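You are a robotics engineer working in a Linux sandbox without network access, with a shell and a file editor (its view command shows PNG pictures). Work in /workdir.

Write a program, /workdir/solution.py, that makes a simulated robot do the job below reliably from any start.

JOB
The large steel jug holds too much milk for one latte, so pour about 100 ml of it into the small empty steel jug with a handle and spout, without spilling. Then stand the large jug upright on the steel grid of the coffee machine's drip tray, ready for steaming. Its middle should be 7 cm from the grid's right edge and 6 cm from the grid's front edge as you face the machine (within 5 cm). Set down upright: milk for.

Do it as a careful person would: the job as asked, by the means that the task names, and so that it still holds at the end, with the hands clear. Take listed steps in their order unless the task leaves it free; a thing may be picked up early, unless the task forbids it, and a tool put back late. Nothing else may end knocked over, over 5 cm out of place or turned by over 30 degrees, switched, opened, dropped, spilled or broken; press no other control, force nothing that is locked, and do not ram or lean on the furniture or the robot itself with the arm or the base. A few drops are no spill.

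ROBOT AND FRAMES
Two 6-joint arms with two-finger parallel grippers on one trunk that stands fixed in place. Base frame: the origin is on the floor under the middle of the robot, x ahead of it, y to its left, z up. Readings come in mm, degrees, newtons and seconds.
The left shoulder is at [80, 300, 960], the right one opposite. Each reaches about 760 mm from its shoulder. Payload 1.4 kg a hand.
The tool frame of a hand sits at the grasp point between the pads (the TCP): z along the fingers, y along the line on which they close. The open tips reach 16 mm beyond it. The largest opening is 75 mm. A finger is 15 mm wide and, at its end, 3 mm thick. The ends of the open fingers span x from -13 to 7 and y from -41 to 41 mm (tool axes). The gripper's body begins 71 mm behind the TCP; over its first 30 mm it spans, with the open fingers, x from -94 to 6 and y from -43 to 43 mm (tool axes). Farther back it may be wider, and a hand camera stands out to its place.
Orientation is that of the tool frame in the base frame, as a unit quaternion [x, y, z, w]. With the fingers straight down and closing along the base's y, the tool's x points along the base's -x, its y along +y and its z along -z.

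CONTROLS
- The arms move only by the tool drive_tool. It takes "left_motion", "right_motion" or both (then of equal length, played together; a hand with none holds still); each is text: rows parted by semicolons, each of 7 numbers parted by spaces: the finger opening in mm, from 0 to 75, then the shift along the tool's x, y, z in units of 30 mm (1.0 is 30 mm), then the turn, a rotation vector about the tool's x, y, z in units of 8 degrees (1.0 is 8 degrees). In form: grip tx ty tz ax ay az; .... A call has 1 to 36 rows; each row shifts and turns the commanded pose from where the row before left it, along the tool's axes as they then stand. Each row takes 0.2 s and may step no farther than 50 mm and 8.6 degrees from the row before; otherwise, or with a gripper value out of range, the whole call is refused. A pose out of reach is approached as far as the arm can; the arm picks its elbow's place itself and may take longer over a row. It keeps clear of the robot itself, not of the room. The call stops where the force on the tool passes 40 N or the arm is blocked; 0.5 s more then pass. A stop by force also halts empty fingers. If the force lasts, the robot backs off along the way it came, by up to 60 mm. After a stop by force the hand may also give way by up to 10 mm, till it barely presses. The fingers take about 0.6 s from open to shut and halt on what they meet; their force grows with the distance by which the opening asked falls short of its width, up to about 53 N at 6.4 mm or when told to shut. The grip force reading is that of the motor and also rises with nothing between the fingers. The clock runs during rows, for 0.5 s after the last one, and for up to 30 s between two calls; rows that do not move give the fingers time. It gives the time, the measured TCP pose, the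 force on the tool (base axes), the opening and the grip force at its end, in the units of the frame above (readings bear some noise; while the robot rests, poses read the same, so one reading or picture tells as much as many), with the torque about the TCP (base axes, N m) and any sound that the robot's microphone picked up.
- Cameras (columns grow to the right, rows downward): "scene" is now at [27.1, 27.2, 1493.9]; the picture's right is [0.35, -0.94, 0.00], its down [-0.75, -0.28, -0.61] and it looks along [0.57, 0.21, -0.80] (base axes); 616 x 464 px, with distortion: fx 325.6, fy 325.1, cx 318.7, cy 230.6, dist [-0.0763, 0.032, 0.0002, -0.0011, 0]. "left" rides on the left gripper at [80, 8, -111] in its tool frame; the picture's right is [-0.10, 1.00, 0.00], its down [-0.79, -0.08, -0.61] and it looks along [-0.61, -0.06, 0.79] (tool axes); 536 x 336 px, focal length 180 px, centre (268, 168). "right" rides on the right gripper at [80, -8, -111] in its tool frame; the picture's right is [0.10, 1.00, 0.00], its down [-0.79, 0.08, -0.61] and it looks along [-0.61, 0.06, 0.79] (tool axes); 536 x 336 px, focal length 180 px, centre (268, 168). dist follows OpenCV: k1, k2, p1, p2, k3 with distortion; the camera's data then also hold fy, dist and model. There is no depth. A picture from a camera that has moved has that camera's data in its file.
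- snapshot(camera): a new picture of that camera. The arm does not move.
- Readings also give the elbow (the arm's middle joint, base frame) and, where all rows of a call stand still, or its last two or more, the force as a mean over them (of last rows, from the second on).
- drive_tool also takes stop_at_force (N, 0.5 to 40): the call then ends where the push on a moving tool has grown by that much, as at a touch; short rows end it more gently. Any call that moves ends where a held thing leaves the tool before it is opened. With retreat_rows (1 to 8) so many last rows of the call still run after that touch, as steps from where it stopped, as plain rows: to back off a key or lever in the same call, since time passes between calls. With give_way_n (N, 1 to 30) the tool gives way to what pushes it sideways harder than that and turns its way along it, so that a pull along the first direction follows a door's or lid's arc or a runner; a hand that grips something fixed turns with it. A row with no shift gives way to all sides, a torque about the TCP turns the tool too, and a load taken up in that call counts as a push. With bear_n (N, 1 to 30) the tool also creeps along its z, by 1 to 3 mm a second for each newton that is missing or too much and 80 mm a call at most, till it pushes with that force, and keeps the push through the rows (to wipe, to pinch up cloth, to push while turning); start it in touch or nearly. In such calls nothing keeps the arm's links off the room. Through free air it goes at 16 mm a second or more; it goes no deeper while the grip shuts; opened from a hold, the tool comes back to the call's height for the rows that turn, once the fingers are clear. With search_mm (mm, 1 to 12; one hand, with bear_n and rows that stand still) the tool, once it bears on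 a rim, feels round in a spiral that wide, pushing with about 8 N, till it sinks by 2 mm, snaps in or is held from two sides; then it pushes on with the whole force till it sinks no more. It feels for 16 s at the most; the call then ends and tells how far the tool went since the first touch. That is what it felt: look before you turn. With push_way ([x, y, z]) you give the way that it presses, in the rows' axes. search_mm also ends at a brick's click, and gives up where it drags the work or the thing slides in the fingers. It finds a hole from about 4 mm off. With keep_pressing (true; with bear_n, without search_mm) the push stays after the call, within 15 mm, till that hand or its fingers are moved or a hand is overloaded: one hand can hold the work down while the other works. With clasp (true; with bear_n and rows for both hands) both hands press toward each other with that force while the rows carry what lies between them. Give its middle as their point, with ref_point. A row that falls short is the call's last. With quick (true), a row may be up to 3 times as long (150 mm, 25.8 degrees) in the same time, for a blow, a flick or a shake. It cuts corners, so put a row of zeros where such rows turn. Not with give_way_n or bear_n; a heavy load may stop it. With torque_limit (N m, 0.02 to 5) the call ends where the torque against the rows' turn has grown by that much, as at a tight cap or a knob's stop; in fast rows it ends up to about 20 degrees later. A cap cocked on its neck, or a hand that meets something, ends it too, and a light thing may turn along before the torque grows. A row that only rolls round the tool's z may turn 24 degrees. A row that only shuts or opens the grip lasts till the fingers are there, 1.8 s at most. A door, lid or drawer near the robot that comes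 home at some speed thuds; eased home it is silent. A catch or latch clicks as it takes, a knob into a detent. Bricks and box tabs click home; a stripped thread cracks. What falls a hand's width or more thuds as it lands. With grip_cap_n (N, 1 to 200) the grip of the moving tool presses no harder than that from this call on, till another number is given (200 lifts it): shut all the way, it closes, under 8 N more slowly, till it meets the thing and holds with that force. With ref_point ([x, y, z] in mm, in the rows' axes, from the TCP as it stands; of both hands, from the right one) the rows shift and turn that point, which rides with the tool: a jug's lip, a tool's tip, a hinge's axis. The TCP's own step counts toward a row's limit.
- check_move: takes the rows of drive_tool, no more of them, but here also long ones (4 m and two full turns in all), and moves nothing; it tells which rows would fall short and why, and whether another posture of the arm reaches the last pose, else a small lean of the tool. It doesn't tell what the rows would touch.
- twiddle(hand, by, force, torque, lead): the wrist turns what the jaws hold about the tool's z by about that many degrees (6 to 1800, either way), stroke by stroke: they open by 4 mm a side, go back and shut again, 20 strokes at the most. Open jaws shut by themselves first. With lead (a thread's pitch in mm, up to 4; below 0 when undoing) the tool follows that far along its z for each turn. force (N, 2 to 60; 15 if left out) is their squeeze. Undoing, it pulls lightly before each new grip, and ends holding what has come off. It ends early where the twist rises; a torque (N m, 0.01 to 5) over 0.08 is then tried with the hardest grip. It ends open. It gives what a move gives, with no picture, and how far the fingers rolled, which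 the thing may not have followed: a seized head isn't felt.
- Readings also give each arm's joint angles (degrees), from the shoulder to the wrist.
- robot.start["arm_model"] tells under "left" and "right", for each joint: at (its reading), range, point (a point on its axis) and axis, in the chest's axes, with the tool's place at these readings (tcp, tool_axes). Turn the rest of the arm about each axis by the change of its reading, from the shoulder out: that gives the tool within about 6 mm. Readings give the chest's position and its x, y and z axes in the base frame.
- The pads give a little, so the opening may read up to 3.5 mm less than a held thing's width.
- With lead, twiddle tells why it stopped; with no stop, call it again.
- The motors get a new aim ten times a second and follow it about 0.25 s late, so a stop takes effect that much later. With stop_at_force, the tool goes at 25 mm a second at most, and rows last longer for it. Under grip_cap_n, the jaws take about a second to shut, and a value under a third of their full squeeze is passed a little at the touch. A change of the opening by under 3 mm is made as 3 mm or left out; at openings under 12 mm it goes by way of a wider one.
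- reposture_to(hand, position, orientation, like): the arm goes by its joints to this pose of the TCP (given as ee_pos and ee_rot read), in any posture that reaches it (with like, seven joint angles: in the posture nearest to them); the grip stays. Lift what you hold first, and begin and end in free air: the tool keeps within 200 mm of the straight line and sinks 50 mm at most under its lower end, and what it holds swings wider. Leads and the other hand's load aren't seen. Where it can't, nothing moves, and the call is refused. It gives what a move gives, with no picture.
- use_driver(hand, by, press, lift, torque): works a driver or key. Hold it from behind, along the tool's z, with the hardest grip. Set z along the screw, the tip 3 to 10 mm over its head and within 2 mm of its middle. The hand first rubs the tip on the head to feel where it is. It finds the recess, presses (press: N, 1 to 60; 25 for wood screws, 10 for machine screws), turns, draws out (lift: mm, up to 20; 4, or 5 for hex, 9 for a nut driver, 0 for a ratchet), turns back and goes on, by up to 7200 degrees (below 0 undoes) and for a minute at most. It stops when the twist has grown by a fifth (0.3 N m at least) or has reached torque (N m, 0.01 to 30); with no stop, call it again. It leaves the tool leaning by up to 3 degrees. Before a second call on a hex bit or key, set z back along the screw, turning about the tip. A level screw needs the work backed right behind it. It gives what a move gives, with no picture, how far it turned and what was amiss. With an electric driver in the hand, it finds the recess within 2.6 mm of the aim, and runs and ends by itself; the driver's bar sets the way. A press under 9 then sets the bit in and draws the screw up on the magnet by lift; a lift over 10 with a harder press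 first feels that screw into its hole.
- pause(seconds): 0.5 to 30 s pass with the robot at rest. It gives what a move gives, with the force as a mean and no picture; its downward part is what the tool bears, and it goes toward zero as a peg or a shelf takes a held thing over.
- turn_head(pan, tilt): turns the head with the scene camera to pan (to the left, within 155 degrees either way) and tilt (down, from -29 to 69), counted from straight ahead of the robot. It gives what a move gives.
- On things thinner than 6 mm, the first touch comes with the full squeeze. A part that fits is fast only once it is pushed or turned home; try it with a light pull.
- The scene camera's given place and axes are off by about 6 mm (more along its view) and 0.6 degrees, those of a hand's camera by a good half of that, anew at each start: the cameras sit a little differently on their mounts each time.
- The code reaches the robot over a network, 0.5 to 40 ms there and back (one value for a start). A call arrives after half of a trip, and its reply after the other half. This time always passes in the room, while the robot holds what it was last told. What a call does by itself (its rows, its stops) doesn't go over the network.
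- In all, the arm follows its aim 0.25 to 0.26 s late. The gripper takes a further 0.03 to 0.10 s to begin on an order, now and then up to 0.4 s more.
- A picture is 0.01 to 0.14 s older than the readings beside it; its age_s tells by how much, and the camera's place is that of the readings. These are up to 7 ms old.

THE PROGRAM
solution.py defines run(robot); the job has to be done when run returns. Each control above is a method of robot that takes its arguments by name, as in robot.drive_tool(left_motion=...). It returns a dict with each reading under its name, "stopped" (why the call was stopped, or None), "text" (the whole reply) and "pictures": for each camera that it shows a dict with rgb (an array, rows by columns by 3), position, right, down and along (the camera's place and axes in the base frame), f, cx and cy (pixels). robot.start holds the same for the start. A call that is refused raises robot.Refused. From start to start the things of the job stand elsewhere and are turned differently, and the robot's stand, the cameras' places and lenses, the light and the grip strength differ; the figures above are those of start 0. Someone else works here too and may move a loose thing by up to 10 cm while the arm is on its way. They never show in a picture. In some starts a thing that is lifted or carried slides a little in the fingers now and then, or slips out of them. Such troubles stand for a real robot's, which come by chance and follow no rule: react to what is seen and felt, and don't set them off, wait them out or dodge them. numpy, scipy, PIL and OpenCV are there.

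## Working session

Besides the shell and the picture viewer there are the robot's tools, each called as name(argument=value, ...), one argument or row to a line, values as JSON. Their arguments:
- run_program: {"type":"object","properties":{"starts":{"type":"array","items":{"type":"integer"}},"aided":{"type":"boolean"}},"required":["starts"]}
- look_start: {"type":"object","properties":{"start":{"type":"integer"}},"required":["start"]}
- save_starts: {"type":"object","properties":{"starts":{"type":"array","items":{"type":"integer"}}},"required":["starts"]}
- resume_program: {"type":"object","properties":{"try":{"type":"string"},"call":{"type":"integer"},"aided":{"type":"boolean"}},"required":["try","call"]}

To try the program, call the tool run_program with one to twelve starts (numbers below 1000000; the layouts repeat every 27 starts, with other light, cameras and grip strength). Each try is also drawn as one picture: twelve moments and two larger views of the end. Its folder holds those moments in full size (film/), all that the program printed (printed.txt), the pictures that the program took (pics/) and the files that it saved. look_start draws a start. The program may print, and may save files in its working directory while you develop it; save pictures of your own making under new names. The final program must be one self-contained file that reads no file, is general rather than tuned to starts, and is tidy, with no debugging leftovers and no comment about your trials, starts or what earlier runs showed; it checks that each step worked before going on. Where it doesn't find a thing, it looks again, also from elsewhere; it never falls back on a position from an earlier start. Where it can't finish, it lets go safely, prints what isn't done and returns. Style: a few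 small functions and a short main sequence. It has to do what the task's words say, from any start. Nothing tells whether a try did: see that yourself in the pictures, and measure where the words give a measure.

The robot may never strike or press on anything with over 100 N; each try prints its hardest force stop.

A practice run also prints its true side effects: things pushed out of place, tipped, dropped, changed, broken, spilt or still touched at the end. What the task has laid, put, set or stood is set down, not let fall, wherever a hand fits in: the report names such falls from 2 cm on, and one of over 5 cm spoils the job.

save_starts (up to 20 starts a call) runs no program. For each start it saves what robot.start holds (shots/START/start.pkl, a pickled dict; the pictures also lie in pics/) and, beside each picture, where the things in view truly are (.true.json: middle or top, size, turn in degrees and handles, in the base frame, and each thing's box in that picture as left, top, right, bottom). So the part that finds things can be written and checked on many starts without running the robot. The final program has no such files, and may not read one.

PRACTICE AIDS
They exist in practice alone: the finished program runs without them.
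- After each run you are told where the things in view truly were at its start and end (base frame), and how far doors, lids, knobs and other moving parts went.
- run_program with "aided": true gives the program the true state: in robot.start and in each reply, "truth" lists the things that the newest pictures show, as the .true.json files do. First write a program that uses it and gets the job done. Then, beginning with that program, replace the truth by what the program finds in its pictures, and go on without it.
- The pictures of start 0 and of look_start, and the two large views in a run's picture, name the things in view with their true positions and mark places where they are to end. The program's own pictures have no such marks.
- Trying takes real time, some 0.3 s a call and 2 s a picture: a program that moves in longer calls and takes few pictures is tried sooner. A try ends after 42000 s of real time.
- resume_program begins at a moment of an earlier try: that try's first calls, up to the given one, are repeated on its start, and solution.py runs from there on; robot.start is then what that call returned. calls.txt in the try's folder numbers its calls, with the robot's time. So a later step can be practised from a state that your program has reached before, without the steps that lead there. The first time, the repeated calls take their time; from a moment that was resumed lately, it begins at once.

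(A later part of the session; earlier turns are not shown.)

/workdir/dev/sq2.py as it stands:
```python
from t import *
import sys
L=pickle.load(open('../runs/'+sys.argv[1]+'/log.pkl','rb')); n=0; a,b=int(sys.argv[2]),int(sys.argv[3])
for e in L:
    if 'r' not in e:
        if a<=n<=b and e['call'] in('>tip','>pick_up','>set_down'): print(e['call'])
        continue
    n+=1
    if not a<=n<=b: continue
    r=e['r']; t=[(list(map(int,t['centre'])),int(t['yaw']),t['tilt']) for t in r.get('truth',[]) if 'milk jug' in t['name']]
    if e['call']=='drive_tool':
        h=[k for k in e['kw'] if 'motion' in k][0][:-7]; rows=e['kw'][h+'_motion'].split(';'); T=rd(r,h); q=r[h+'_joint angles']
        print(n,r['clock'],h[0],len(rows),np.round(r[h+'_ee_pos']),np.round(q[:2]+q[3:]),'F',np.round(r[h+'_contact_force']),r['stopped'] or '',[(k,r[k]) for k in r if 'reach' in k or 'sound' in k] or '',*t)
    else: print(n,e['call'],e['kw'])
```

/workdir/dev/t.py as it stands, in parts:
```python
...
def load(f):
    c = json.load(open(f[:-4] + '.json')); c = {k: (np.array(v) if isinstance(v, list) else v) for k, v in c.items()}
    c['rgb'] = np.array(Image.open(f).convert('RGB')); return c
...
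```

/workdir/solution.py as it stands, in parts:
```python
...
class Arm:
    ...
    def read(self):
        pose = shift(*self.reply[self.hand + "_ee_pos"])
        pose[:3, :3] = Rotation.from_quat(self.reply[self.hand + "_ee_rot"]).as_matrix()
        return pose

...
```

View /tmp/a.png

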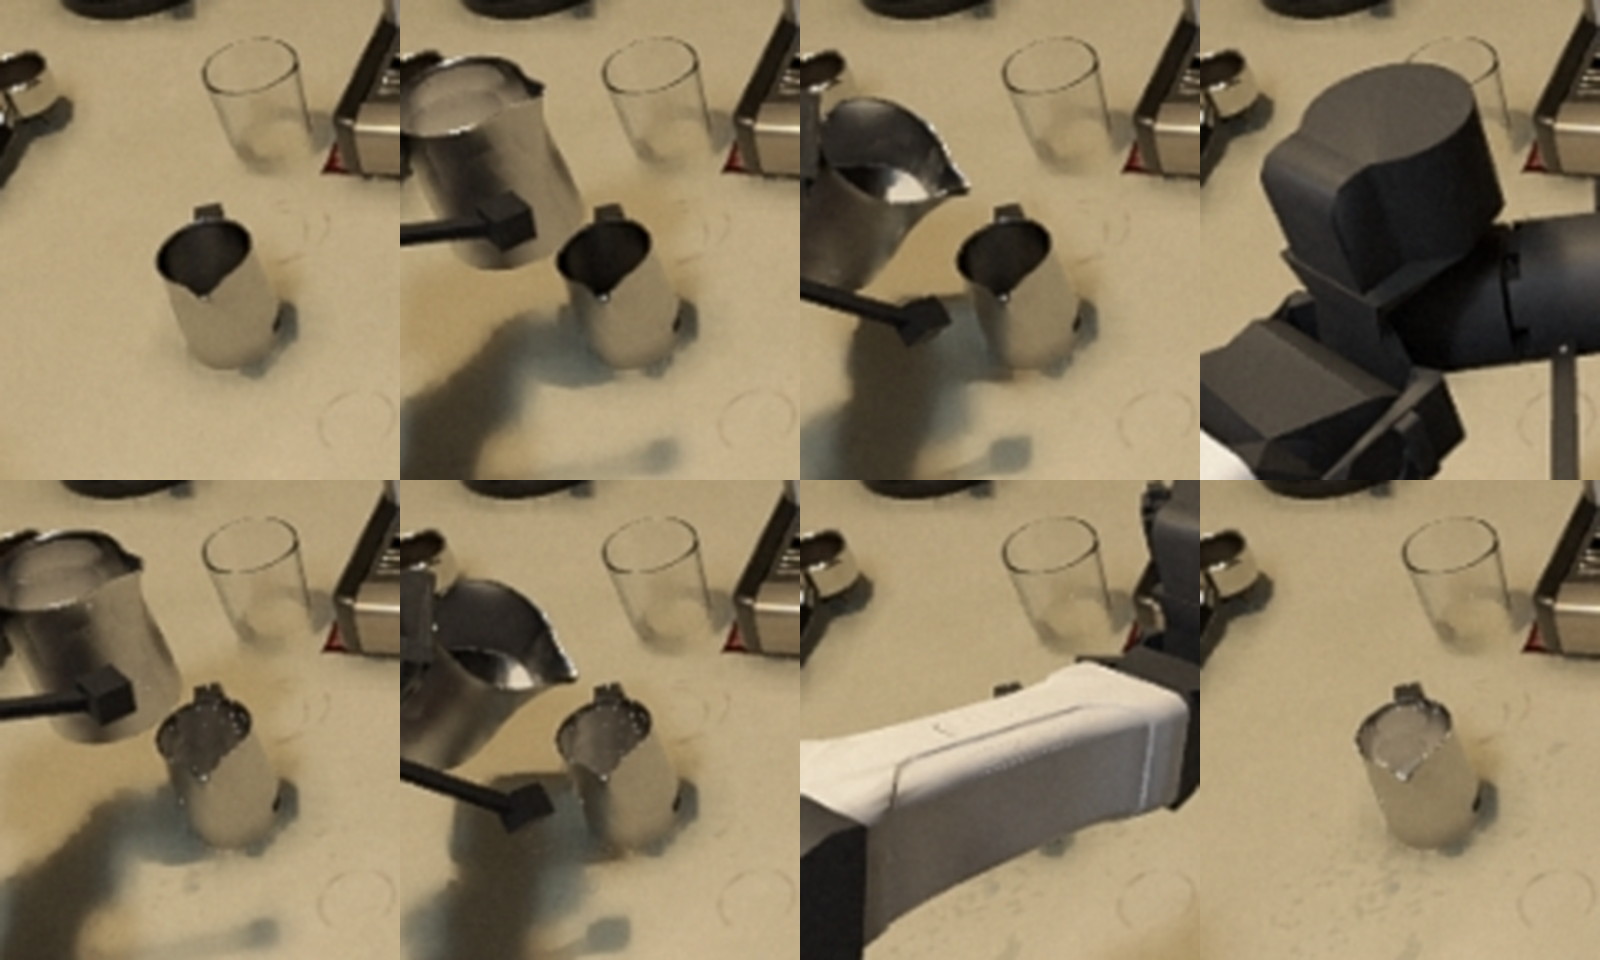

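```bash
cd /workdir/runs/094_start133; python3 - <<'E'
from PIL import Image
sel=['pics/006_scene.png','pics/044_scene.png','film/04_107s.png','pics/080_scene.png','pics/117_scene.png','pics/184_scene.png']
W=Image.new('RGB',(3*540,2*540))
for i,f in enumerate(sel):
    im=Image.open(f); print(im.size)
    W.paste(im.resize((616,464)).crop((410,220,590,400)).resize((540,540),Image.LANCZOS),((i%3)*540,(i//3)*540))
W.save('/tmp/a.png')
E
cd /workdir/dev; python3 sq2.py 094_start133 52 80; cat ../runs/094_start133/calls.txt | sed -n 55,75p
```

```text
(616, 464)
(616, 464)
(640, 400)
(616, 464)
(616, 464)
(616, 464)
52 121.2 l 3 [ 478. -250.  988.] [ 45.  56.  74. -39.  72.  89.] F [ 5. -6. -3.]  
53 123.7 l 10 [ 472. -238.  987.] [ 44.  54.  78. -40.  70.  90.] F [ 4. -5. -2.]  
54 125.4 l 6 [ 456. -206.  988.] [ 43.  47.  91. -46.  69.  90.] F [ 6. -6. -3.]  
55 127.1 l 5 [ 456. -206.  988.] [ 43.  47.  91. -46.  69.  90.] F [ 4. -3. -2.]  
56 128.9 l 1 [ 456. -207.  987.] [ 43.  47.  91. -46.  69.  90.] F [-0. -0. -0.]  
57 129.8 l 2 [ 450. -196.  987.] [ 43.  45.  95. -47.  69.  90.] F [ 4. -4. -2.]  
58 132.1 l 9 [ 452. -195. 1069.] [ 42.  36.  90. -34.  69.  90.] F [ 0. -1. -3.]  
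59 139.4 l 34 [ 213.  528. 1130.] [-55. -10.  81.  77.  91.  -2.] F [ 2. -0. -1.]  
60 turn_head {'pan': 5, 'tilt': 45}
61 pause {'seconds': 0.5}
62 snapshot {'camera': 'scene'}
>pick_up
63 151.9 l 34 [ 408. -235. 1067.] [ 54.  33.  95. -34.  95.  90.] F [-1.  1.  1.]  
64 152.8 l 2 [ 416. -232. 1070.] [ 53.  33.  94. -35.  94.  88.] F [-4.  4.  0.]  
65 snapshot {'camera': 'left'}
66 156.8 l 3 [ 451. -203. 1066.] [ 48.  33.  93. -31.  90.  89.] F [ 0. -2. -4.]  
67 158.9 l 8 [ 448. -202.  990.] [ 48.  40. 100. -46.  90.  89.] F [0. 0. 2.]  
68 snapshot {'camera': 'left'}
69 163.2 l 7 [ 461. -232.  988.] [ 49.  47.  90. -43.  90.  88.] F [-6.  8.  2.]  
70 164.1 l 2 [ 462. -233.  989.] [ 49.  47.  89. -43.  90.  88.] F [-3.  4.  1.]  
71 166.0 l 7 [ 483. -247.  989.] [ 49.  52.  80. -38.  90.  88.] F [-5.  5.  1.]  
72 167.3 l 4 [ 475. -254.  989.] [ 50.  52.  80. -38.  91.  88.] F [-3.  5.  1.]  
73 168.8 l 5 [ 489. -265.  990.] [ 49.  56.  72. -35.  90.  88.] F [-7.  9.  1.]  
74 171.0 l 8 [ 493. -275.  992.] [ 50.  58.  68. -33.  91.  88.] F [-2.  4.  2.]  
75 172.5 l 5 [ 493. -275.  992.] [ 50.  58.  68. -33.  91.  88.] F [-4.  6.  2.]  
76 175.8 l 14 [ 497. -272. 1002.] [ 49.  57.  67. -30.  91.  88.] F [ 1. -1. -6.]  
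77 177.0 l 3 [ 497. -273. 1037.] [ 49.  59.  66. -42.  91.  88.] F [-2.  3. -1.]  
78 179.1 l 8 [ 501. -274. 1102.] [ 49.  54.  59. -30.  90.  88.] F [ 0. -1. -8.]  
79 179.8 l 1 [ 493. -277. 1104.] [ 50.  53.  60. -29.  92.  89.] F [ 7. -8. -4.]  
80 184.9 l 23 [ 328.   25. 1194.] [ 24. -18. 134. -36.  50.  98.] F [ 3. -1. -3.]  
55 127.1 s drive_tool
56 128.9 s drive_tool
57 129.8 s drive_tool
58 132.1 s drive_tool
59 139.4 s drive_tool
60 140.4 s turn_head
61 141.4 s pause
62 141.4 s snapshot
63 151.9 s drive_tool
64 152.8 s drive_tool
65 152.8 s snapshot
66 156.8 s drive_tool
67 158.9 s drive_tool
68 158.9 s snapshot
69 163.2 s drive_tool
70 164.1 s drive_tool
71 166.0 s drive_tool
72 167.3 s drive_tool
73 168.8 s drive_tool
74 171.0 s drive_tool
75 172.5 s drive_tool
```

View /tmp/a.png

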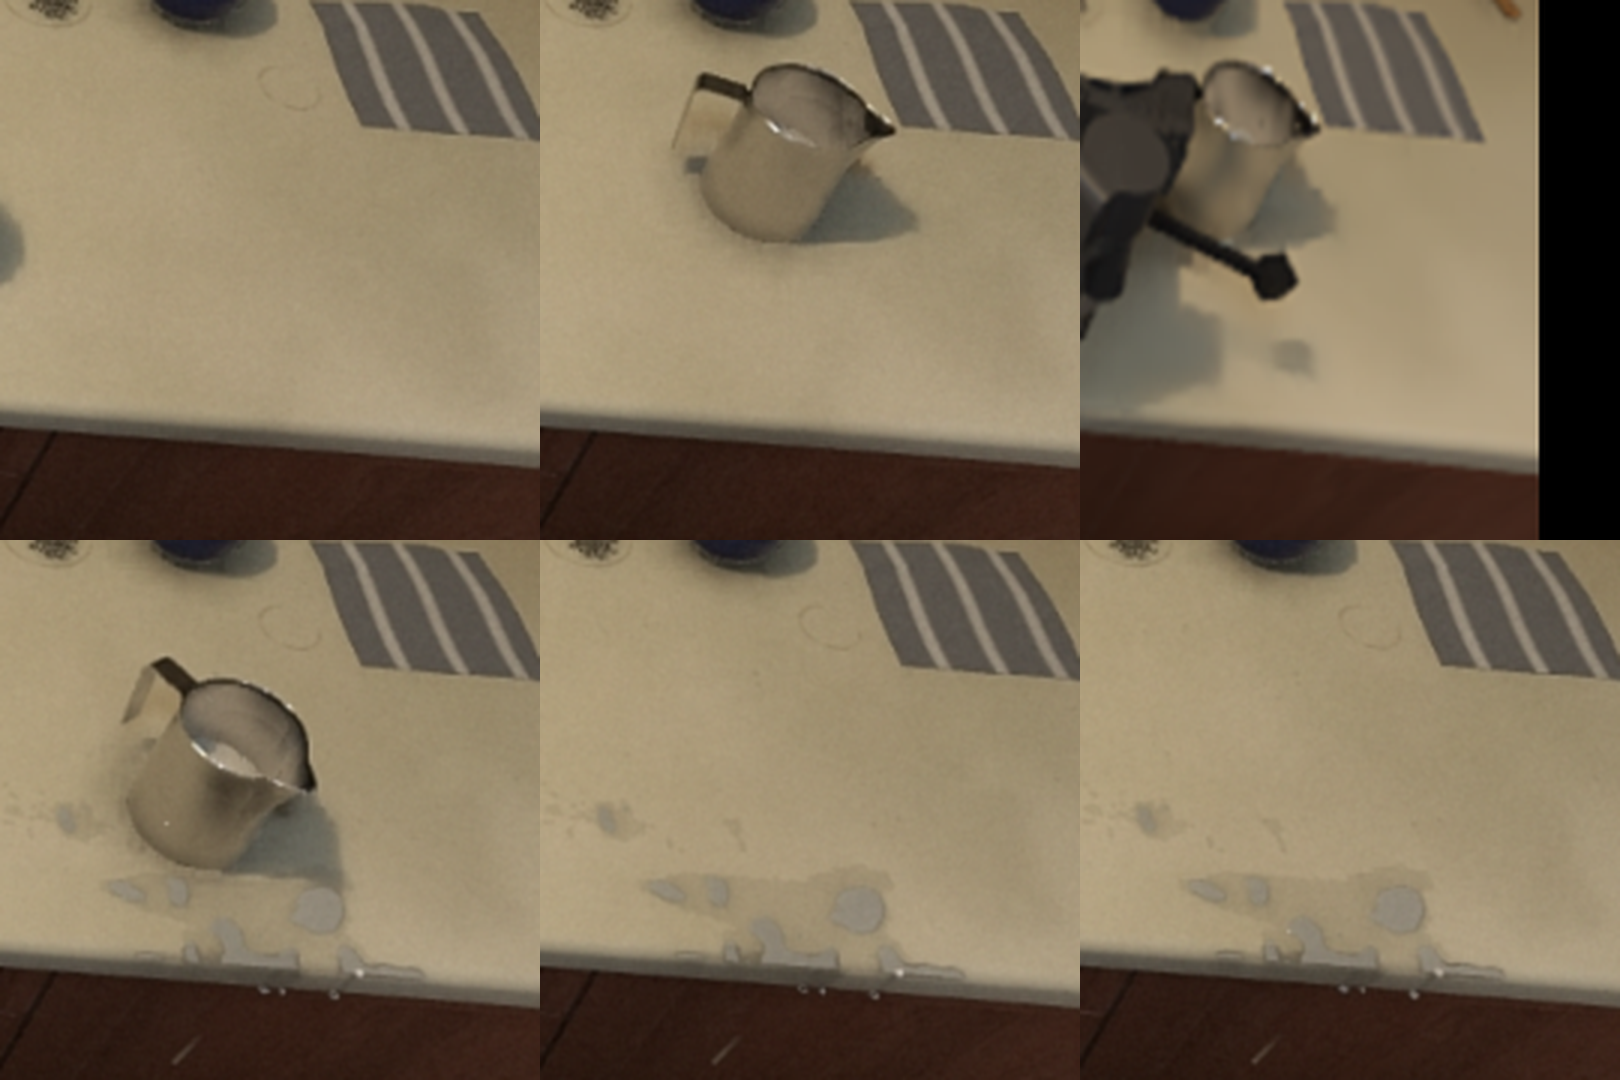

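```bash
cd /workdir/dev; python3 - <<'E'
from t import *
L=pickle.load(open('../runs/094_start133/log.pkl','rb')); n=0
for e in L:
    if 'r' not in e: continue
    n+=1
    if 36<=n<=55 and e['call']=='drive_tool':
        r=e['r']; h='left'; rows=e['kw'][h+'_motion'].split(';'); q=r[h+'_joint angles']
        print(n,r['clock'],len(rows),np.round(r[h+'_ee_pos']),np.round(q[:2]+q[3:],1),np.round(r[h+'_contact_force']),r[h+'_ft_torque'],r[h+'_opening'],r[h+'_finger_force'],[(k,r[k]) for k in r if 'sound' in k])
        if 43<=n<=47: print('    '+'\n    '.join(str(np.round(np.array(x.split(),float)*[1,30,30,30,8,8,8],1)) for x in rows))
E
cat xr.sh x_r.py | head -60
```

```text
36 88.7 2 [ 457. -281. 1079.] [ 61.9  50.6  64.  -24.4 131.3  90.2] [ 0. -2.  1.] [0.07, 0.07, -0.02] 42.0 0.1 []
38 92.6 3 [ 479. -249. 1066.] [ 58.6  46.3  70.2 -21.6 129.3  88.9] [ 4. -6. -1.] [-0.04, 0.0, 0.06] 42.0 0.1 []
39 94.7 8 [ 476. -247.  991.] [ 58.8  52.   78.2 -35.6 129.5  88.9] [-1.  1.  3.] [0.04, 0.06, -0.01] 42.0 0.1 []
41 98.9 7 [ 504. -262.  985.] [ 56.4  59.   67.8 -34.1 124.8  88.8] [-4.  5.  1.] [-0.01, 0.01, 0.06] 42.0 0.0 []
42 99.8 2 [ 505. -265.  988.] [ 56.5  59.5  66.4 -33.3 124.9  89.2] [-6. 10.  2.] [-0.03, -0.05, -0.03] 42.0 0.1 []
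43 101.9 8 [ 531. -275.  988.] [ 54.9  66.2  53.2 -26.9 123.2  89.2] [-6.  7.  2.] [-0.02, -0.04, 0.03] 42.0 0.1 []
    [42.  -1.5  0.   5.6 -0.  -0.1 -0. ]
    [42.  -0.2 -0.   4.9 -0.   0.   0. ]
    [42.  -0.2 -0.   4.9 -0.   0.   0. ]
    [42.  -0.2 -0.   4.9 -0.   0.   0. ]
    [42.  -0.2 -0.   4.8 -0.   0.   0. ]
    [42.  -0.2 -0.   4.8 -0.   0.   0. ]
    [42.  0.  0.  0. -0. -0. -0.]
    [42.  0.  0.  0. -0. -0. -0.]
44 103.8 5 [ 532. -275.  991.] [ 54.7  66.1  53.2 -27.6 122.9  89.1] [-5.  5.  1.] [0.13, 0.1, -0.12] 2.9 54.6 []
    [ 0.  0.  0.  0.  0. -0. -0.]
    [ 0.  0.  0.  0. -0.  0. -0.]
    [ 0.  0.  0.  0. -0.  0. -0.]
    [ 0.  0.  0.  0. -0.  0. -0.]
    [ 0.  0.  0.  0. -0.  0. -0.]
45 107.2 14 [ 534. -274.  996.] [ 54.5  65.6  52.4 -25.5 122.9  89.5] [-0. -1. -8.] [0.14, -0.08, 0.02] 2.9 53.6 []
    [  0.   -0.7 -12.4  -0.4   1.1  -0.   -0.9]
    [  0.   -0.6 -12.4  -0.4   1.1  -0.   -0.9]
    [  0.   -0.5 -11.9  -0.3   1.1  -0.   -0.9]
    [ 0.  -0.2 -8.  -0.   0.8 -0.  -0.7]
    [ 0.  -0.2 -8.  -0.   0.8 -0.  -0.7]
    [ 0.  -0.1 -8.   0.   0.8 -0.  -0.7]
    [ 0.  -0.1 -8.   0.   0.8 -0.  -0.7]
    [ 0.  -0.  -8.   0.1  0.8 -0.  -0.7]
    [ 0.   0.  -8.   0.1  0.8 -0.  -0.7]
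    [ 0.   0.1 -8.   0.1  0.8  0.  -0.7]
    [ 0.   0.1 -8.   0.2  0.8  0.  -0.7]
    [ 0.   0.2 -8.   0.2  0.8  0.  -0.7]
    [ 0. -0.  0.  0. -0.  0. -0.]
    [ 0. -0.  0.  0. -0.  0. -0.]
46 111.1 17 [ 485. -261. 1007.] [ 45.2  57.6  66.4 -32.7  71.5  88.1] [ 7. -7. -6.] [0.1, -0.15, -0.01] 2.9 54.0 []
    [ 0.   1.5  3.9 -1.2 -0.1  2.8  0.3]
    [ 0.   2.  -0.3 -0.5 -0.   2.8  0.2]
    [ 0.   1.9 -0.1 -1.  -0.   2.8  0.3]
    [ 0.   1.9  0.  -1.4 -0.   2.8  0.3]
    [ 0.   1.8  0.1 -1.8 -0.1  2.8  0.3]
    [ 0.   1.8  0.3 -2.2 -0.1  2.8  0.3]
    [ 0.   1.8  0.4 -2.6 -0.1  2.8  0.3]
    [ 0.   1.9  0.5 -3.  -0.1  2.8  0.2]
    [ 0.   1.9  0.6 -3.5 -0.2  2.8  0.2]
    [ 0.   2.   0.7 -3.9 -0.2  2.8  0.1]
    [ 0.   2.1  0.8 -4.3 -0.2  2.8  0.1]
    [ 0.   2.3  0.9 -4.7 -0.2  2.8  0.1]
    [ 0.   2.5  1.  -5.  -0.2  2.8  0.1]
    [ 0.   2.7  1.1 -5.4 -0.3  2.8  0.1]
    [ 0.   2.9  1.2 -5.8 -0.3  2.8  0. ]
    [ 0.  0. -0.  0. -0.  0.  0.]
    [ 0.  0. -0.  0. -0.  0.  0.]
47 112.8 6 [ 483. -261. 1002.] [ 45.2  58.   67.4 -34.5  71.6  88.1] [ 0. -1. -1.] [0.18, -0.13, 0.03] 2.9 54.3 []
    [ 0.   0.2  7.6 -0.1 -0.4  0.  -0.1]
    [ 0.   0.2  7.6 -0.2 -0.4  0.  -0.2]
    [ 0.   0.1  4.  -0.2 -0.1  0.  -0. ]
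    [ 0.   0.1  2.4 -0.2 -0.   0.  -0. ]
    [ 0.   0.1  2.4 -0.2 -0.   0.  -0. ]
    [ 0.   0.1  2.4 -0.2 -0.   0.  -0. ]
48 115.9 13 [ 483. -260.  993.] [ 45.2  58.6  68.3 -35.9  71.6  88.5] [-0. -0.  2.] [0.01, 0.09, 0.1] 2.9 53.9 []
49 117.0 3 [ 482. -259.  992.] [ 45.4  58.3  69.8 -37.5  72.4  89.6] [ 6. -6. -1.] [0.12, 0.13, 0.04] 2.9 53.7 []
50 117.9 1 [ 480. -258.  988.] [ 45.4  58.3  70.2 -37.2  72.5  89.6] [ 5. -4. -1.] [-0.05, -0.02, 0.02] 11.8 0.1 []
51 120.0 8 [ 478. -251.  985.] [ 45.2  56.7  73.6 -38.6  72.4  88.4] [ 6. -6.  2.] [-0.1, -0.01, 0.02] 12.2 2.4 []
52 121.2 3 [ 478. -250.  988.] [ 45.1  56.4  74.  -39.3  72.4  89.2] [ 5. -6. -3.] [-0.04, -0.09, 0.1] 11.8 0.2 []
53 123.7 10 [ 472. -238.  987.] [ 44.3  53.8  78.4 -39.8  70.5  89.5] [ 4. -5. -2.] [0.04, 0.01, 0.08] 41.6 0.1 []
54 125.4 6 [ 456. -206.  988.] [ 43.   47.1  91.  -45.8  69.2  89.6] [ 6. -6. -3.] [0.07, 0.06, 0.08] 41.6 0.1 []
55 127.1 5 [ 456. -206.  988.] [ 43.   47.1  91.3 -46.2  69.2  89.7] [ 4. -3. -2.] [0.03, 0.04, 0.02] 0.0 40.1 []
#!/bin/bash
cd /workdir/dev; python - "$1" <<'P'
import sys
s=open('x_r.py').read().replace('@P@',sys.argv[1].strip().replace('\n','\n    '))
open('x_tmp.py','w').write(s)
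P
./mk.sh k.py v.py p.py m.py j.py x_tmp.py


np.set_printoptions(suppress=True, linewidth=200, precision=1)
_send = Arm.send
def tell(self):
    r = self.reply; h = self.hand
    t = [(t['centre'], t['yaw'], t['tilt']) for t in r.get('truth', []) if t['name'] == 'milk jug']
    print(r['clock'], 'read', self.read[:3, 3], 'az %.0f pi %.1f ro %.1f' % (azimuth_of(self.read[:, 2]), 57.3 * self.read[2, 2], 57.3 * self.read[2, 0]), 'aim', self.aim[:3, 3].round(), 'F', np.round(r[h + '_contact_force']), r[h + '_opening'], r[h + '_finger_force'], t and [*map(int, t[0][0]), int(t[0][1]), t[0][2]], t and apply(inverse(self.read), [t[0][0]])[0], file=OUT, flush=True)
def send(self, aims):
    _send(self, aims); tell(self)
Arm.send = send
OUT = open('out.txt', 'w')
def note(*a): print('#', *a, file=OUT)
def run(robot):
    arm = Arm(robot, 'left'); arm.opening = 0; tell(arm); home = arm.want
    @P@
    robot.turn_head(pan=-100, tilt=69)
```

```bash
cd /workdir/dev; cp ../solution.py /tmp/sol_spy.py; cat > x_b.py <<'E'
def run(robot):
    r = robot.snapshot(camera='scene'); robot.snapshot(camera='left')
    print([(t['centre'], t['yaw'], t['tilt']) for t in r.get('truth', []) if t['name'] == 'milk jug'], robot.start['text'][-300:])
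E
cp x_b.py ../solution.py
```

```text
(no output)
```

resume_program(
  try="094_start133",
  call=46,
  aided=true,
)

```text
start 133: the program ran to its end; ended at 111 s after 2 calls; force stops 0; side effects: spilled 6 ml or g; milk jug is still touched; something was spilt; picture: runs/095_start133/film.png
truly, at the start (base frame, mm): milk jug middle [437.0, -71.0, 955.0], turned 161.0 degrees; small milk jug middle [526.0, 366.0, 945.0], turned 22.0 degrees; brewing spot top [792.0, 122.0, 961.0], turned -90.0 degrees; top coffee cabinet drawer middle [555.0, 100.0, 771.0], slid to 0.0 (shut 0.0, open 475.0)
truly, at the end (base frame, mm): milk jug middle [438.0, -283.0, 966.0], turned 27.0 degrees; small milk jug middle [526.0, 366.0, 945.0], turned 22.0 degrees; brewing spot top [792.0, 122.0, 961.0], turned -90.0 degrees; blue latte cup middle [747.0, -350.0, 932.0], turned 0.0 degrees; bar cloth middle [668.0, -553.0, 901.0], its own corners [[589.0, -468.0, 901.0], [584.0, -627.0, 901.0], [743.0, -634.0, 903.0], [748.0, -475.0, 901.0]], 100% lying open; steam wand middle [757.0, 54.0, 1097.0], turned to -0.0 degrees (shut 0.0, open 45.0); top coffee cabinet drawer middle [555.0, 100.0, 771.0], slid to 0.0 (shut 0.0, open 475.0)
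truly, parts that move: top coffee cabinet drawer slides from 0 (shut) to 475 (open) mm: 0 at the start, 0 to 0 on the way, 0 at the end; steam wand turns from 0 (shut) to 45 (open) degrees: -0 at the start, -0 to -0 on the way, -0 at the end; two-cup button slides from 0 (shut) to 2 (open) mm: -0 at the start, -0 to -0 on the way, -0 at the end; one-cup button slides from 0 (shut) to 2 (open) mm: -0 at the start, -0 to -0 on the way, -0 at the end; second coffee cabinet drawer slides from 0 (shut) to 475 (open) mm: 0 at the start, 0 to 0 on the way, 0 at the end; program button slides from 0 (shut) to 2 (open) mm: -0 at the start, -0 to -0 on the way, -0 at the end; dose dial turns from 0 (shut) to 60 (open) degrees: 60 at the start, 60 to 60 on the way, 60 at the end
[([438.0, -283.0, 966.0], 27.0, 1)] force: 0.0
right_joint angles: [-55.5, -10.5, 0.0, 81.7, 71.3, 89.7, 2.3]
right_elbow: [44.0, -277.0, 1219.8]
left joints allow a turn about the tool's z of: [200.0, -20.0]
chest position: [-0.0, -0.1, 960.2]
chest axes: [[1.0, 0.0, 0.0], [0.0, 1.0, 0.0], [0.0, 0.0, 1.0]]
head pan, tilt: [4.9, 45.0]
```

resume_program(
  try="094_start133",
  call=49,
  aided=true,
)

```text
start 133: the program ran to its end; ended at 117 s after 2 calls; force stops 0; side effects: spilled 6 ml or g; milk jug is still touched; something was spilt; picture: runs/096_start133/film.png
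truly, at the start (base frame, mm): milk jug middle [437.0, -71.0, 955.0], turned 161.0 degrees; small milk jug middle [526.0, 366.0, 945.0], turned 22.0 degrees; brewing spot top [792.0, 122.0, 961.0], turned -90.0 degrees; top coffee cabinet drawer middle [555.0, 100.0, 771.0], slid to 0.0 (shut 0.0, open 475.0)
truly, at the end (base frame, mm): milk jug middle [438.0, -280.0, 956.0], turned 28.0 degrees; small milk jug middle [526.0, 366.0, 945.0], turned 22.0 degrees; brewing spot top [792.0, 122.0, 961.0], turned -90.0 degrees; blue latte cup middle [747.0, -350.0, 932.0], turned 0.0 degrees; bar cloth middle [668.0, -553.0, 901.0], its own corners [[589.0, -468.0, 901.0], [584.0, -627.0, 901.0], [743.0, -634.0, 903.0], [748.0, -475.0, 901.0]], 100% lying open; top coffee cabinet drawer middle [555.0, 100.0, 771.0], slid to 0.0 (shut 0.0, open 475.0); steam wand middle [757.0, 54.0, 1097.0], turned to -0.0 degrees (shut 0.0, open 45.0)
truly, parts that move: top coffee cabinet drawer slides from 0 (shut) to 475 (open) mm: 0 at the start, 0 to 0 on the way, 0 at the end; steam wand turns from 0 (shut) to 45 (open) degrees: -0 at the start, -0 to -0 on the way, -0 at the end
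[([438.0, -280.0, 956.0], 28.0, 1)] force: 0.0
right_joint angles: [-55.5, -10.5, 0.0, 81.7, 71.3, 89.7, 2.3]
right_elbow: [44.0, -277.0, 1219.8]
left joints allow a turn about the tool's z of: [200.0, -20.0]
chest position: [-0.0, -0.1, 960.2]
chest axes: [[1.0, 0.0, 0.0], [0.0, 1.0, 0.0], [0.0, 0.0, 1.0]]
head pan, tilt: [4.9, 45.0]
```

```bash
cd /workdir/dev; python3 - <<'E'
import pickle
L=[e for e in pickle.load(open('../runs/094_start133/log.pkl','rb')) if 'r' in e]
rows=L[45]['kw']['left_motion'].split(';')
open('../solution.py','w').write('ROWS=%r\n'%rows+'''
import numpy as np
from scipy.spatial.transform import Rotation
def tell(r):
    t=[t for t in r.get('truth', []) if t['name'] == 'milk jug']
    R=Rotation.from_quat(r['left_ee_rot']).as_matrix()
    print(r['clock'], r['left_ee_pos'], r['left_opening'], t and (t[0]['centre'], t[0]['yaw'], t[0]['tilt'], t[0]['foot_top_z'], (R.T@(np.array(t[0]['centre'])-r['left_ee_pos'])).round(), round(t[0]['yaw']-np.degrees(np.arctan2(R[1,2],R[0,2])))))
def run(robot):
    tell(robot.start)
    for k in range(0,16,1):
        tell(robot.drive_tool(left_motion=';'.join(ROWS[k:k+1])))
''')
E
```

```text
(no output)
```

resume_program(
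  try="094_start133",
  call=45,
  aided=true,
)

```text
start 133: the program ran to its end; ended at 119 s after 16 calls; force stops 0; side effects: spilled 8 ml or g; milk jug is still touched; something was spilt; picture: runs/097_start133/film.png
truly, at the start (base frame, mm): milk jug middle [437.0, -71.0, 955.0], turned 161.0 degrees; small milk jug middle [526.0, 366.0, 945.0], turned 22.0 degrees; brewing spot top [792.0, 122.0, 961.0], turned -90.0 degrees; top coffee cabinet drawer middle [555.0, 100.0, 771.0], slid to 0.0 (shut 0.0, open 475.0)
truly, at the end (base frame, mm): milk jug middle [438.0, -283.0, 963.0], turned 27.0 degrees; small milk jug middle [526.0, 366.0, 945.0], turned 22.0 degrees; brewing spot top [792.0, 122.0, 961.0], turned -90.0 degrees; blue latte cup middle [747.0, -350.0, 932.0], turned 0.0 degrees; bar cloth middle [668.0, -553.0, 901.0], its own corners [[589.0, -468.0, 901.0], [584.0, -627.0, 901.0], [743.0, -634.0, 903.0], [748.0, -475.0, 901.0]], 100% lying open; steam wand middle [757.0, 54.0, 1097.0], turned to -0.0 degrees (shut 0.0, open 45.0); top coffee cabinet drawer middle [555.0, 100.0, 771.0], slid to 0.0 (shut 0.0, open 475.0)
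truly, parts that move: top coffee cabinet drawer slides from 0 (shut) to 475 (open) mm: 0 at the start, 0 to 0 on the way, 0 at the end; steam wand turns from 0 (shut) to 45 (open) degrees: -0 at the start, -0 to -0 on the way, -0 at the end; two-cup button slides from 0 (shut) to 2 (open) mm: -0 at the start, -0 to -0 on the way, -0 at the end; one-cup button slides from 0 (shut) to 2 (open) mm: -0 at the start, -0 to -0 on the way, -0 at the end; second coffee cabinet drawer slides from 0 (shut) to 475 (open) mm: 0 at the start, 0 to 0 on the way, 0 at the end; program button slides from 0 (shut) to 2 (open) mm: -0 at the start, -0 to -0 on the way, -0 at the end; dose dial turns from 0 (shut) to 60 (open) degrees: 60 at the start, 60 to 60 on the way, 60 at the end
107.2 [534.0, -273.6, 996.4] 2.9 ([510.0, -313.0, 956.0], 69.0, 0, [901.0, 1012.0], array([47., 39., -6.]), 91)
107.9 [533.3, -275.2, 997.6] 2.9 ([508.0, -314.0, 958.0], 66.0, 0, [903.0, 1013.0], array([47., 38., -6.]), 90)
108.6 [531.9, -276.4, 997.4] 2.9 ([504.0, -315.0, 958.0], 63.0, 0, [903.0, 1013.0], array([48., 38., -6.]), 90)
109.3 [530.2, -277.8, 997.3] 2.9 ([501.0, -315.0, 958.0], 60.0, 1, [902.0, 1013.0], array([48., 38., -5.]), 90)
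110.0 [528.8, -278.7, 997.7] 2.9 ([498.0, -315.0, 958.0], 58.0, 1, [902.0, 1013.0], array([48., 38., -5.]), 91)
110.7 [525.2, -279.1, 998.1] 2.9 ([493.0, -314.0, 957.0], 55.0, 1, [901.0, 1014.0], array([49., 40., -4.]), 90)
111.5 [523.0, -278.6, 999.0] 2.9 ([488.0, -313.0, 958.0], 52.0, 1, [902.0, 1014.0], array([50., 40., -5.]), 90)
112.2 [519.2, -278.3, 1000.1] 2.9 ([483.0, -312.0, 959.0], 49.0, 1, [903.0, 1016.0], array([51., 40., -4.]), 90)
112.9 [516.2, -278.2, 999.3] 2.9 ([478.0, -310.0, 959.0], 46.0, 1, [903.0, 1015.0], array([51., 39., -4.]), 90)
113.7 [512.0, -276.7, 998.3] 2.9 ([472.0, -307.0, 958.0], 44.0, 1, [901.0, 1014.0], array([51., 39., -4.]), 91)
114.4 [508.3, -275.5, 998.8] 2.9 ([467.0, -305.0, 958.0], 41.0, 1, [901.0, 1015.0], array([52., 40., -2.]), 91)
115.1 [503.0, -273.5, 1000.0] 2.9 ([460.0, -301.0, 959.0], 38.0, 1, [902.0, 1015.0], array([52., 40., -3.]), 90)
115.8 [497.7, -271.0, 1010.2] 7.9 ([461.0, -294.0, 963.0], 35.0, 11, [896.0, 1030.0], array([44., 46., -1.]), 90)
116.5 [493.8, -267.7, 1011.8] 2.9 ([449.0, -293.0, 972.0], 32.0, 2, [915.0, 1029.0], array([52., 39., -2.]), 90)
117.2 [489.0, -265.2, 1008.3] 2.9 ([443.0, -289.0, 968.0], 29.0, 1, [911.0, 1025.0], array([53., 39., -1.]), 90)
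117.9 [483.7, -261.7, 1004.3] 2.9 ([438.0, -283.0, 963.0], 27.0, 1, [907.0, 1020.0], array([51., 40., -0.]), 91)
118.6 [484.7, -261.1, 1003.9] 2.9 ([438.0, -283.0, 963.0], 27.0, 1, [907.0, 1020.0], array([52., 40., -0.]), 90)
```

```bash
cd /workdir/dev; grep -l grip_cap *.py bak*/*.py old*/*.py; grep -h grip_cap *.py bak*/*.py old*/*.py | head -20; grep -l grip_cap ../runs/*/*.py 2>/dev/null | head; ls ../runs/097_start133; cat x_slip.py x_lo.py | head -70
```

```text
mkx.py
if cap: K[0]['grip_cap_n']=cap
../runs/017_start11/solution.py
../runs/018_start11/solution.py
../runs/019_start11/solution.py
../runs/021_start11/solution.py
../runs/022_start11/solution.py
../runs/023_start11/solution.py
../runs/024_start22/solution.py
../runs/025_start11/solution.py
../runs/026_start11/solution.py
calls.txt
film
film.png
printed.txt
solution.py
def run(robot):
    def show(r):
        t=[t for t in r.get('truth',[]) if t['name']=='milk jug']
        print(r['clock'], r['right_ee_pos'][2], r['right_opening'], r['right_finger_force'], r.get('stopped'), [(k,r[k]) for k in r if 'sound' in k], [(x['centre'],x['yaw'],x['tilt']) for x in t])
    show(robot.start)
    for i in range(NROWS):
        show(robot.drive_tool(right_motion=";".join(["0 0.006 0.32 0.027 0 0 0"]*PER), **OPT))
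    show(robot.pause(seconds=1.0))
    robot.snapshot(camera='scene')

LEAN, PX, PZ, REPS = @P@
GRASPS[:12] = [Grasp(hand, shift(PX / np.cos(np.radians(slant)), 0, 94) @ tool_axes(side * (slant - 90), 0, -side * 90.0) @ shift(z=PZ), True)
           for hand in SIDE for side in (1, -1) for slant in (2, 13, 24)]
def leaning(jug, lean):
    leaned = shift(53, 0, 95) @ turn(Y, -lean) @ shift(-53, 0, -95)
    return shift(z=max(0, -apply(leaned, [(-43, 0, 0)])[0, 2])) @ jug @ leaned
def _run(robot):
    job = Job(robot); survey(job); home = job.jug
    for rep in range(REPS):
      try:
        pinch_jug(job, GRASPS[0])
        hold, arm = job.hold, job.hold.arm
        J = hold.jug
        def say(tag=''):
            t = [t for t in arm.reply.get('truth', []) if t['name'] == 'milk jug']
            print(tag, arm.reply[arm.hand + '_opening'], *(t and [*map(int, t[0]['centre']), int(t[0]['yaw']), t[0]['tilt']]), end=' |')
        say(); job.view(arm.hand)
        arm.go(shift(z=18) @ arm.at, mm=2, weight=weight_of(job.volume))
        arm.follow([hold.tools(leaning(shift(z=18) @ J, a)) for a in np.linspace(0, LEAN, 18)])
        arm.go(hold.tools(leaning(shift(z=60) @ J, LEAN)), mm=4); say()
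        for o in (14, 0):
            arm.reply = job.robot.drive_tool(**{arm.hand + '_motion': f'{o} 0 0 0 0 0 0'}); say()
        job.view(arm.hand)
        arm.follow([hold.tools(leaning(shift(z=30) @ J, a)) for a in np.linspace(LEAN, 0, 12)])
        hold.find(job.view()); hold.find(job.view())
        move_over(job, home)
      except Setback as e: print(e)
      print(); survey(job)
```

```bash
cd /workdir/dev; python3 - <<'E'
s=open('../solution.py').read()
s=s[:s.index('    for k in range')]+'''    tell(robot.drive_tool(left_motion=';'.join(ROWS), grip_cap_n=28))
    tell(robot.pause(seconds=1))
'''
open('../solution.py','w').write(s)
E
for r in 017 018 019 021 022 023 024 025 026; do grep -h "grip_cap\|^OPT\|^cap" ../runs/${r}_*/solution.py | cut -c1-100 | head -2; head -c 600 ../runs/${r}_*/printed.txt; echo; done 2>/dev/null | cut -c1-170 | head -70
```

```text
NROWS=1;PER=11;OPT=dict(grip_cap_n=50)
33.8 1031.7 2.9 56.1 None [] [([462.0, -99.0, 964.0], -45.0, 2)]
36.5 1138.1 2.9 55.8 None [] [([448.0, -100.0, 1069.0], -26.0, 1)]
38.0 1138.0 2.9 56.2 None [] [([448.0, -100.0, 1069.0], -26.0, 1)]

NROWS=1;PER=11;OPT=dict(grip_cap_n=28)
33.8 1031.7 2.9 56.1 None [] [([462.0, -99.0, 964.0], -45.0, 2)]
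36.5 1136.1 13.5 29.2 None [] [([472.0, -122.0, 1043.0], -21.0, 37)]
38.0 1136.0 13.5 29.6 None [] [([472.0, -122.0, 1043.0], -21.0, 37)]

NROWS=11;PER=1;OPT=dict(grip_cap_n=28)
33.8 1031.7 2.9 56.1 None [] [([462.0, -99.0, 964.0], -45.0, 2)]
35.0 1042.1 2.9 28.3 None [] [([462.0, -99.0, 974.0], -45.0, 2)]
36.6 1058.1 11.2 21.6 None [] [([464.0, -112.0, 970.0], -22.0, 26)]
37.4 1060.9 10.8 25.3 None [] [([461.0, -111.0, 974.0], -21.0, 25)]
38.1 1071.0 10.8 25.1 None [] [([461.0, -111.0, 984.0], -21.0, 25)]
38.9 1081.2 10.8 24.9 None [] [([462.0, -112.0, 994.0], -21.0, 25)]
39.6 1089.4 10.8 24.7 None [] [([461.0, -112.0, 1002.0], -21.0, 25)]
40.4 1098.8 10.8 25.2 None [] [([462.0, -112.0, 1011.0], -21.0, 25)]
41.1 1107.5 10.8 24.9 None [] [([461.0, -112.0, 1020.0], -21
NROWS=1;PER=11;OPT=dict(grip_cap_n=42)
33.8 1031.7 2.9 56.1 None [] []
36.5 1138.2 2.9 47.4 None [] []
38.0 1138.1 2.9 47.8 None [] []

NROWS=11;PER=1;OPT=dict(grip_cap_n=42)
33.8 1031.7 2.9 56.1 None [] []
34.5 1042.7 2.9 55.8 None [] []
36.5 1035.8 2.9 56.2 stopped in row 1 (right hand): the held thing left the tool; the commanded pose is now the measured one [] []
37.2 1031.5 2.9 56.1 None [] []
37.9 1041.6 2.9 55.7 None [] []
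38.7 1050.4 2.9 55.7 None [] []
39.4 1060.2 2.9 55.8 None [] []
40.1 1069.1 2.9 55.5 None [] []
40.9 1077.8 2.9 56.3 None [] []
41.6 1087.3 2.9 55.5 None [] []
42.4 1096.7 2.9 55.8 None [] []
43.1 1106.3 2.9 55.7 None [] []
44.6 1106.2 2.9 55.8 None [] []

K=[{'right_motion': '0.00000 0.00000 -0.00000 -0.00000 0.00000 -0.00000 -0.00000;0.00000 0.00000 0.0
31.2 1019.8 2.9 55.6 None
34.5 1033.2 2.9 56.6 None
36.6 1064.0 10.3 42.1 stopped in row 6 (right hand): the held thing left the tool; the commanded pose is now the measured one

K=[{'left_motion': '0.00000 -0.00000 0.00000 0.00000 0.00000 -0.00000 0.00000;0.00000 0.00000 0.0000
31.9 982.3 2.8 52.9 None
35.6 1004.9 2.8 46.3 None
38.3 1101.7 2.8 46.1 None

K=[{'right_motion': '0.00000 0.00000 -0.00000 -0.00000 0.00000 -0.00000 -0.00000;0.00000 0.00000 0.0
30.2 1019.8 2.9 55.6 None
33.5 1032.7 2.9 56.0 None
36.3 1133.2 13.5 55.9 None

K=[{'right_motion': '0.00000 0.00000 -0.00000 -0.00000 0.00000 -0.00000 -0.00000;0.00000 0.00000 0.0
30.2 1019.8 2.9 55.6 None
33.5 1037.9 2.9 56.0 None
40.7 1135.1 2.9 55.9 None
```

resume_program(
  try="094_start133",
  call=45,
  aided=true,
)

```text
start 133: the program ran to its end; ended at 113 s after 2 calls; force stops 0; side effects: milk jug is still touched; picture: runs/098_start133/film.png
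truly, at the start (base frame, mm): milk jug middle [437.0, -71.0, 955.0], turned 161.0 degrees; small milk jug middle [526.0, 366.0, 945.0], turned 22.0 degrees; brewing spot top [792.0, 122.0, 961.0], turned -90.0 degrees; top coffee cabinet drawer middle [555.0, 100.0, 771.0], slid to 0.0 (shut 0.0, open 475.0)
truly, at the end (base frame, mm): milk jug middle [437.0, -281.0, 956.0], turned 27.0 degrees; small milk jug middle [526.0, 366.0, 945.0], turned 22.0 degrees; brewing spot top [792.0, 122.0, 961.0], turned -90.0 degrees; blue latte cup middle [747.0, -350.0, 932.0], turned 0.0 degrees; bar cloth middle [668.0, -553.0, 901.0], its own corners [[589.0, -468.0, 901.0], [584.0, -627.0, 901.0], [743.0, -634.0, 903.0], [748.0, -475.0, 901.0]], 100% lying open; steam wand middle [757.0, 54.0, 1097.0], turned to -0.0 degrees (shut 0.0, open 45.0); top coffee cabinet drawer middle [555.0, 100.0, 771.0], slid to 0.0 (shut 0.0, open 475.0)
truly, parts that move: top coffee cabinet drawer slides from 0 (shut) to 475 (open) mm: 0 at the start, 0 to 0 on the way, 0 at the end; steam wand turns from 0 (shut) to 45 (open) degrees: -0 at the start, -0 to -0 on the way, -0 at the end
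107.2 [534.0, -273.6, 996.4] 2.9 ([510.0, -313.0, 956.0], 69.0, 0, [901.0, 1012.0], array([47., 39., -6.]), 91)
111.2 [483.7, -261.0, 994.2] 2.9 ([437.0, -281.0, 956.0], 27.0, 1, [899.0, 1013.0], array([51., 37., -0.]), 91)
112.7 [483.6, -261.0, 994.2] 2.9 ([437.0, -281.0, 956.0], 27.0, 1, [899.0, 1013.0], array([51., 37., -0.]), 91)
```

```bash
cd /workdir/dev; cat > mky.py <<'E'
import pickle,sys
cap=float(sys.argv[1]); up=float(sys.argv[2]); per=int(sys.argv[3])
L=[e for e in pickle.load(open('../runs/094_start133/log.pkl','rb')) if 'r' in e]
K=[e['kw']['left_motion'] for e in L[43:50]]
open('../solution.py','w').write('K=%r\nCAP,UP,PER=%r\n'%(K,(cap,up,per))+'''
import numpy as np
from scipy.spatial.transform import Rotation
def tell(r):
    t=[t for t in r.get('truth', []) if t['name'] == 'milk jug']
    R=Rotation.from_quat(r['left_ee_rot']).as_matrix()
    print(r['clock'], r['left_ee_pos'][2], r['left_opening'], r['left_finger_force'], r.get('stopped') or '', t and (t[0]['tilt'], t[0]['foot_top_z'][0], (R.T@(np.array(t[0]['centre'])-r['left_ee_pos'])).round().tolist(), round(t[0]['yaw']-np.degrees(np.arctan2(R[1,2],R[0,2])))))
def run(robot):
    tell(robot.drive_tool(left_motion=K[0], grip_cap_n=CAP))
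    tell(robot.drive_tool(left_motion=K[1]))
    if UP: tell(robot.drive_tool(left_motion=';'.join([f'0 0 {-UP/150} 0 0 0 0']*5)))
    ROWS=K[2].split(';')
    for k in range(0,15,PER):
        tell(robot.drive_tool(left_motion=';'.join(ROWS[k:k+PER])))
    if UP: tell(robot.drive_tool(left_motion=';'.join([f'0 0 {UP/150} 0 0 0 0']*5)))
    for k in K[3:5]: tell(robot.drive_tool(left_motion=k))
    robot.turn_head(pan=-100, tilt=69)
''')
E
python3 mky.py 30 0 3
```

```text
(no output)
```

resume_program(
  try="094_start133",
  call=43,
  aided=true,
)

```text
start 133: the program ran to its end; ended at 122 s after 10 calls; force stops 0; side effects: milk jug is still touched; picture: runs/099_start133/film.png
truly, at the start (base frame, mm): milk jug middle [437.0, -71.0, 955.0], turned 161.0 degrees; small milk jug middle [526.0, 366.0, 945.0], turned 22.0 degrees; brewing spot top [792.0, 122.0, 961.0], turned -90.0 degrees; top coffee cabinet drawer middle [555.0, 100.0, 771.0], slid to 0.0 (shut 0.0, open 475.0)
truly, at the end (base frame, mm): milk jug middle [436.0, -279.0, 956.0], turned 25.0 degrees; small milk jug middle [526.0, 366.0, 945.0], turned 22.0 degrees; blue latte cup middle [747.0, -350.0, 932.0], turned 0.0 degrees; bar cloth middle [668.0, -553.0, 901.0], its own corners [[589.0, -468.0, 901.0], [584.0, -627.0, 901.0], [743.0, -634.0, 903.0], [748.0, -475.0, 901.0]], 100% lying open; top coffee cabinet drawer middle [555.0, 100.0, 771.0], slid to 0.0 (shut 0.0, open 475.0); steam wand middle [757.0, 54.0, 1097.0], turned to -0.0 degrees (shut 0.0, open 45.0)
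truly, parts that move: top coffee cabinet drawer slides from 0 (shut) to 475 (open) mm: 0 at the start, 0 to 0 on the way, 0 at the end; steam wand turns from 0 (shut) to 45 (open) degrees: -0 at the start, -0 to -0 on the way, -0 at the end; two-cup button slides from 0 (shut) to 2 (open) mm: -0 at the start, -0 to -0 on the way, -0 at the end; one-cup button slides from 0 (shut) to 2 (open) mm: -0 at the start, -0 to -0 on the way, -0 at the end; second coffee cabinet drawer slides from 0 (shut) to 475 (open) mm: 0 at the start, 0 to 0 on the way, 0 at the end; program button slides from 0 (shut) to 2 (open) mm: -0 at the start, -0 to -0 on the way, -0 at the end; dose dial turns from 0 (shut) to 60 (open) degrees: 60 at the start, 60 to 60 on the way, 60 at the end
105.0 990.9 2.9 32.7  (1, 899.0, [46.0, 35.0, -7.0], 90)
108.3 995.0 2.9 33.1  (0, 900.0, [48.0, 39.0, -8.0], 90)
109.5 997.3 2.9 32.6  (1, 902.0, [48.0, 39.0, -7.0], 90)
110.6 996.4 2.9 32.5  (1, 900.0, [49.0, 39.0, -5.0], 90)
111.8 998.8 2.9 32.3  (1, 902.0, [51.0, 39.0, -4.0], 90)
113.4 1009.0 2.9 28.8  (1, 912.0, [52.0, 39.0, -4.0], 89)
114.5 1000.8 2.9 28.5  (1, 903.0, [53.0, 40.0, -2.0], 89)
116.2 1001.1 2.9 28.6  (2, 903.0, [52.0, 39.0, -2.0], 89)
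119.3 992.5 2.9 28.5  (1, 899.0, [51.0, 35.0, -3.0], 89)
```

```bash
cd /workdir/dev; python3 mky.py 30 12 3
```

```text
(no output)
```

resume_program(
  try="094_start133",
  call=43,
  aided=true,
)

```text
start 133: the program ran to its end; ended at 124 s after 12 calls; force stops 0; side effects: milk jug is still touched; picture: runs/100_start133/film.png
truly, at the start (base frame, mm): milk jug middle [437.0, -71.0, 955.0], turned 161.0 degrees; small milk jug middle [526.0, 366.0, 945.0], turned 22.0 degrees; brewing spot top [792.0, 122.0, 961.0], turned -90.0 degrees; top coffee cabinet drawer middle [555.0, 100.0, 771.0], slid to 0.0 (shut 0.0, open 475.0)
truly, at the end (base frame, mm): milk jug middle [436.0, -280.0, 956.0], turned 26.0 degrees; blue latte cup middle [747.0, -350.0, 932.0], turned 0.0 degrees; bar cloth middle [668.0, -553.0, 901.0], its own corners [[589.0, -468.0, 901.0], [584.0, -627.0, 901.0], [743.0, -634.0, 903.0], [748.0, -475.0, 901.0]], 100% lying open; top coffee cabinet drawer middle [555.0, 100.0, 771.0], slid to 0.0 (shut 0.0, open 475.0)
truly, parts that move: top coffee cabinet drawer slides from 0 (shut) to 475 (open) mm: 0 at the start, 0 to 0 on the way, 0 at the end; steam wand turns from 0 (shut) to 45 (open) degrees: -0 at the start, -0 to -0 on the way, -0 at the end; two-cup button slides from 0 (shut) to 2 (open) mm: -0 at the start, -0 to -0 on the way, -0 at the end
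105.0 990.9 2.9 32.7  (1, 899.0, [46.0, 35.0, -7.0], 90)
108.3 995.0 2.9 33.1  (0, 900.0, [48.0, 39.0, -8.0], 90)
109.8 1007.4 2.9 32.4  (0, 912.0, [47.0, 39.0, -7.0], 90)
111.0 1010.3 2.9 31.9  (1, 915.0, [48.0, 38.0, -7.0], 90)
112.1 1009.6 2.9 32.8  (1, 913.0, [50.0, 38.0, -5.0], 90)
113.2 1010.5 2.9 33.1  (1, 914.0, [52.0, 39.0, -3.0], 90)
114.3 1011.7 2.9 32.8  (1, 914.0, [52.0, 40.0, -2.0], 90)
115.4 1013.8 2.9 32.2  (1, 916.0, [53.0, 40.0, -0.0], 90)
116.9 1012.5 2.9 32.4  (1, 916.0, [53.0, 39.0, -1.0], 90)
118.6 1001.9 2.9 32.6  (2, 905.0, [53.0, 38.0, -1.0], 90)
121.7 992.8 2.9 32.5  (1, 899.0, [52.0, 36.0, -1.0], 90)
```

```bash
cd /workdir/dev; python3 mky.py 200 12 3
```

```text
(no output)
```

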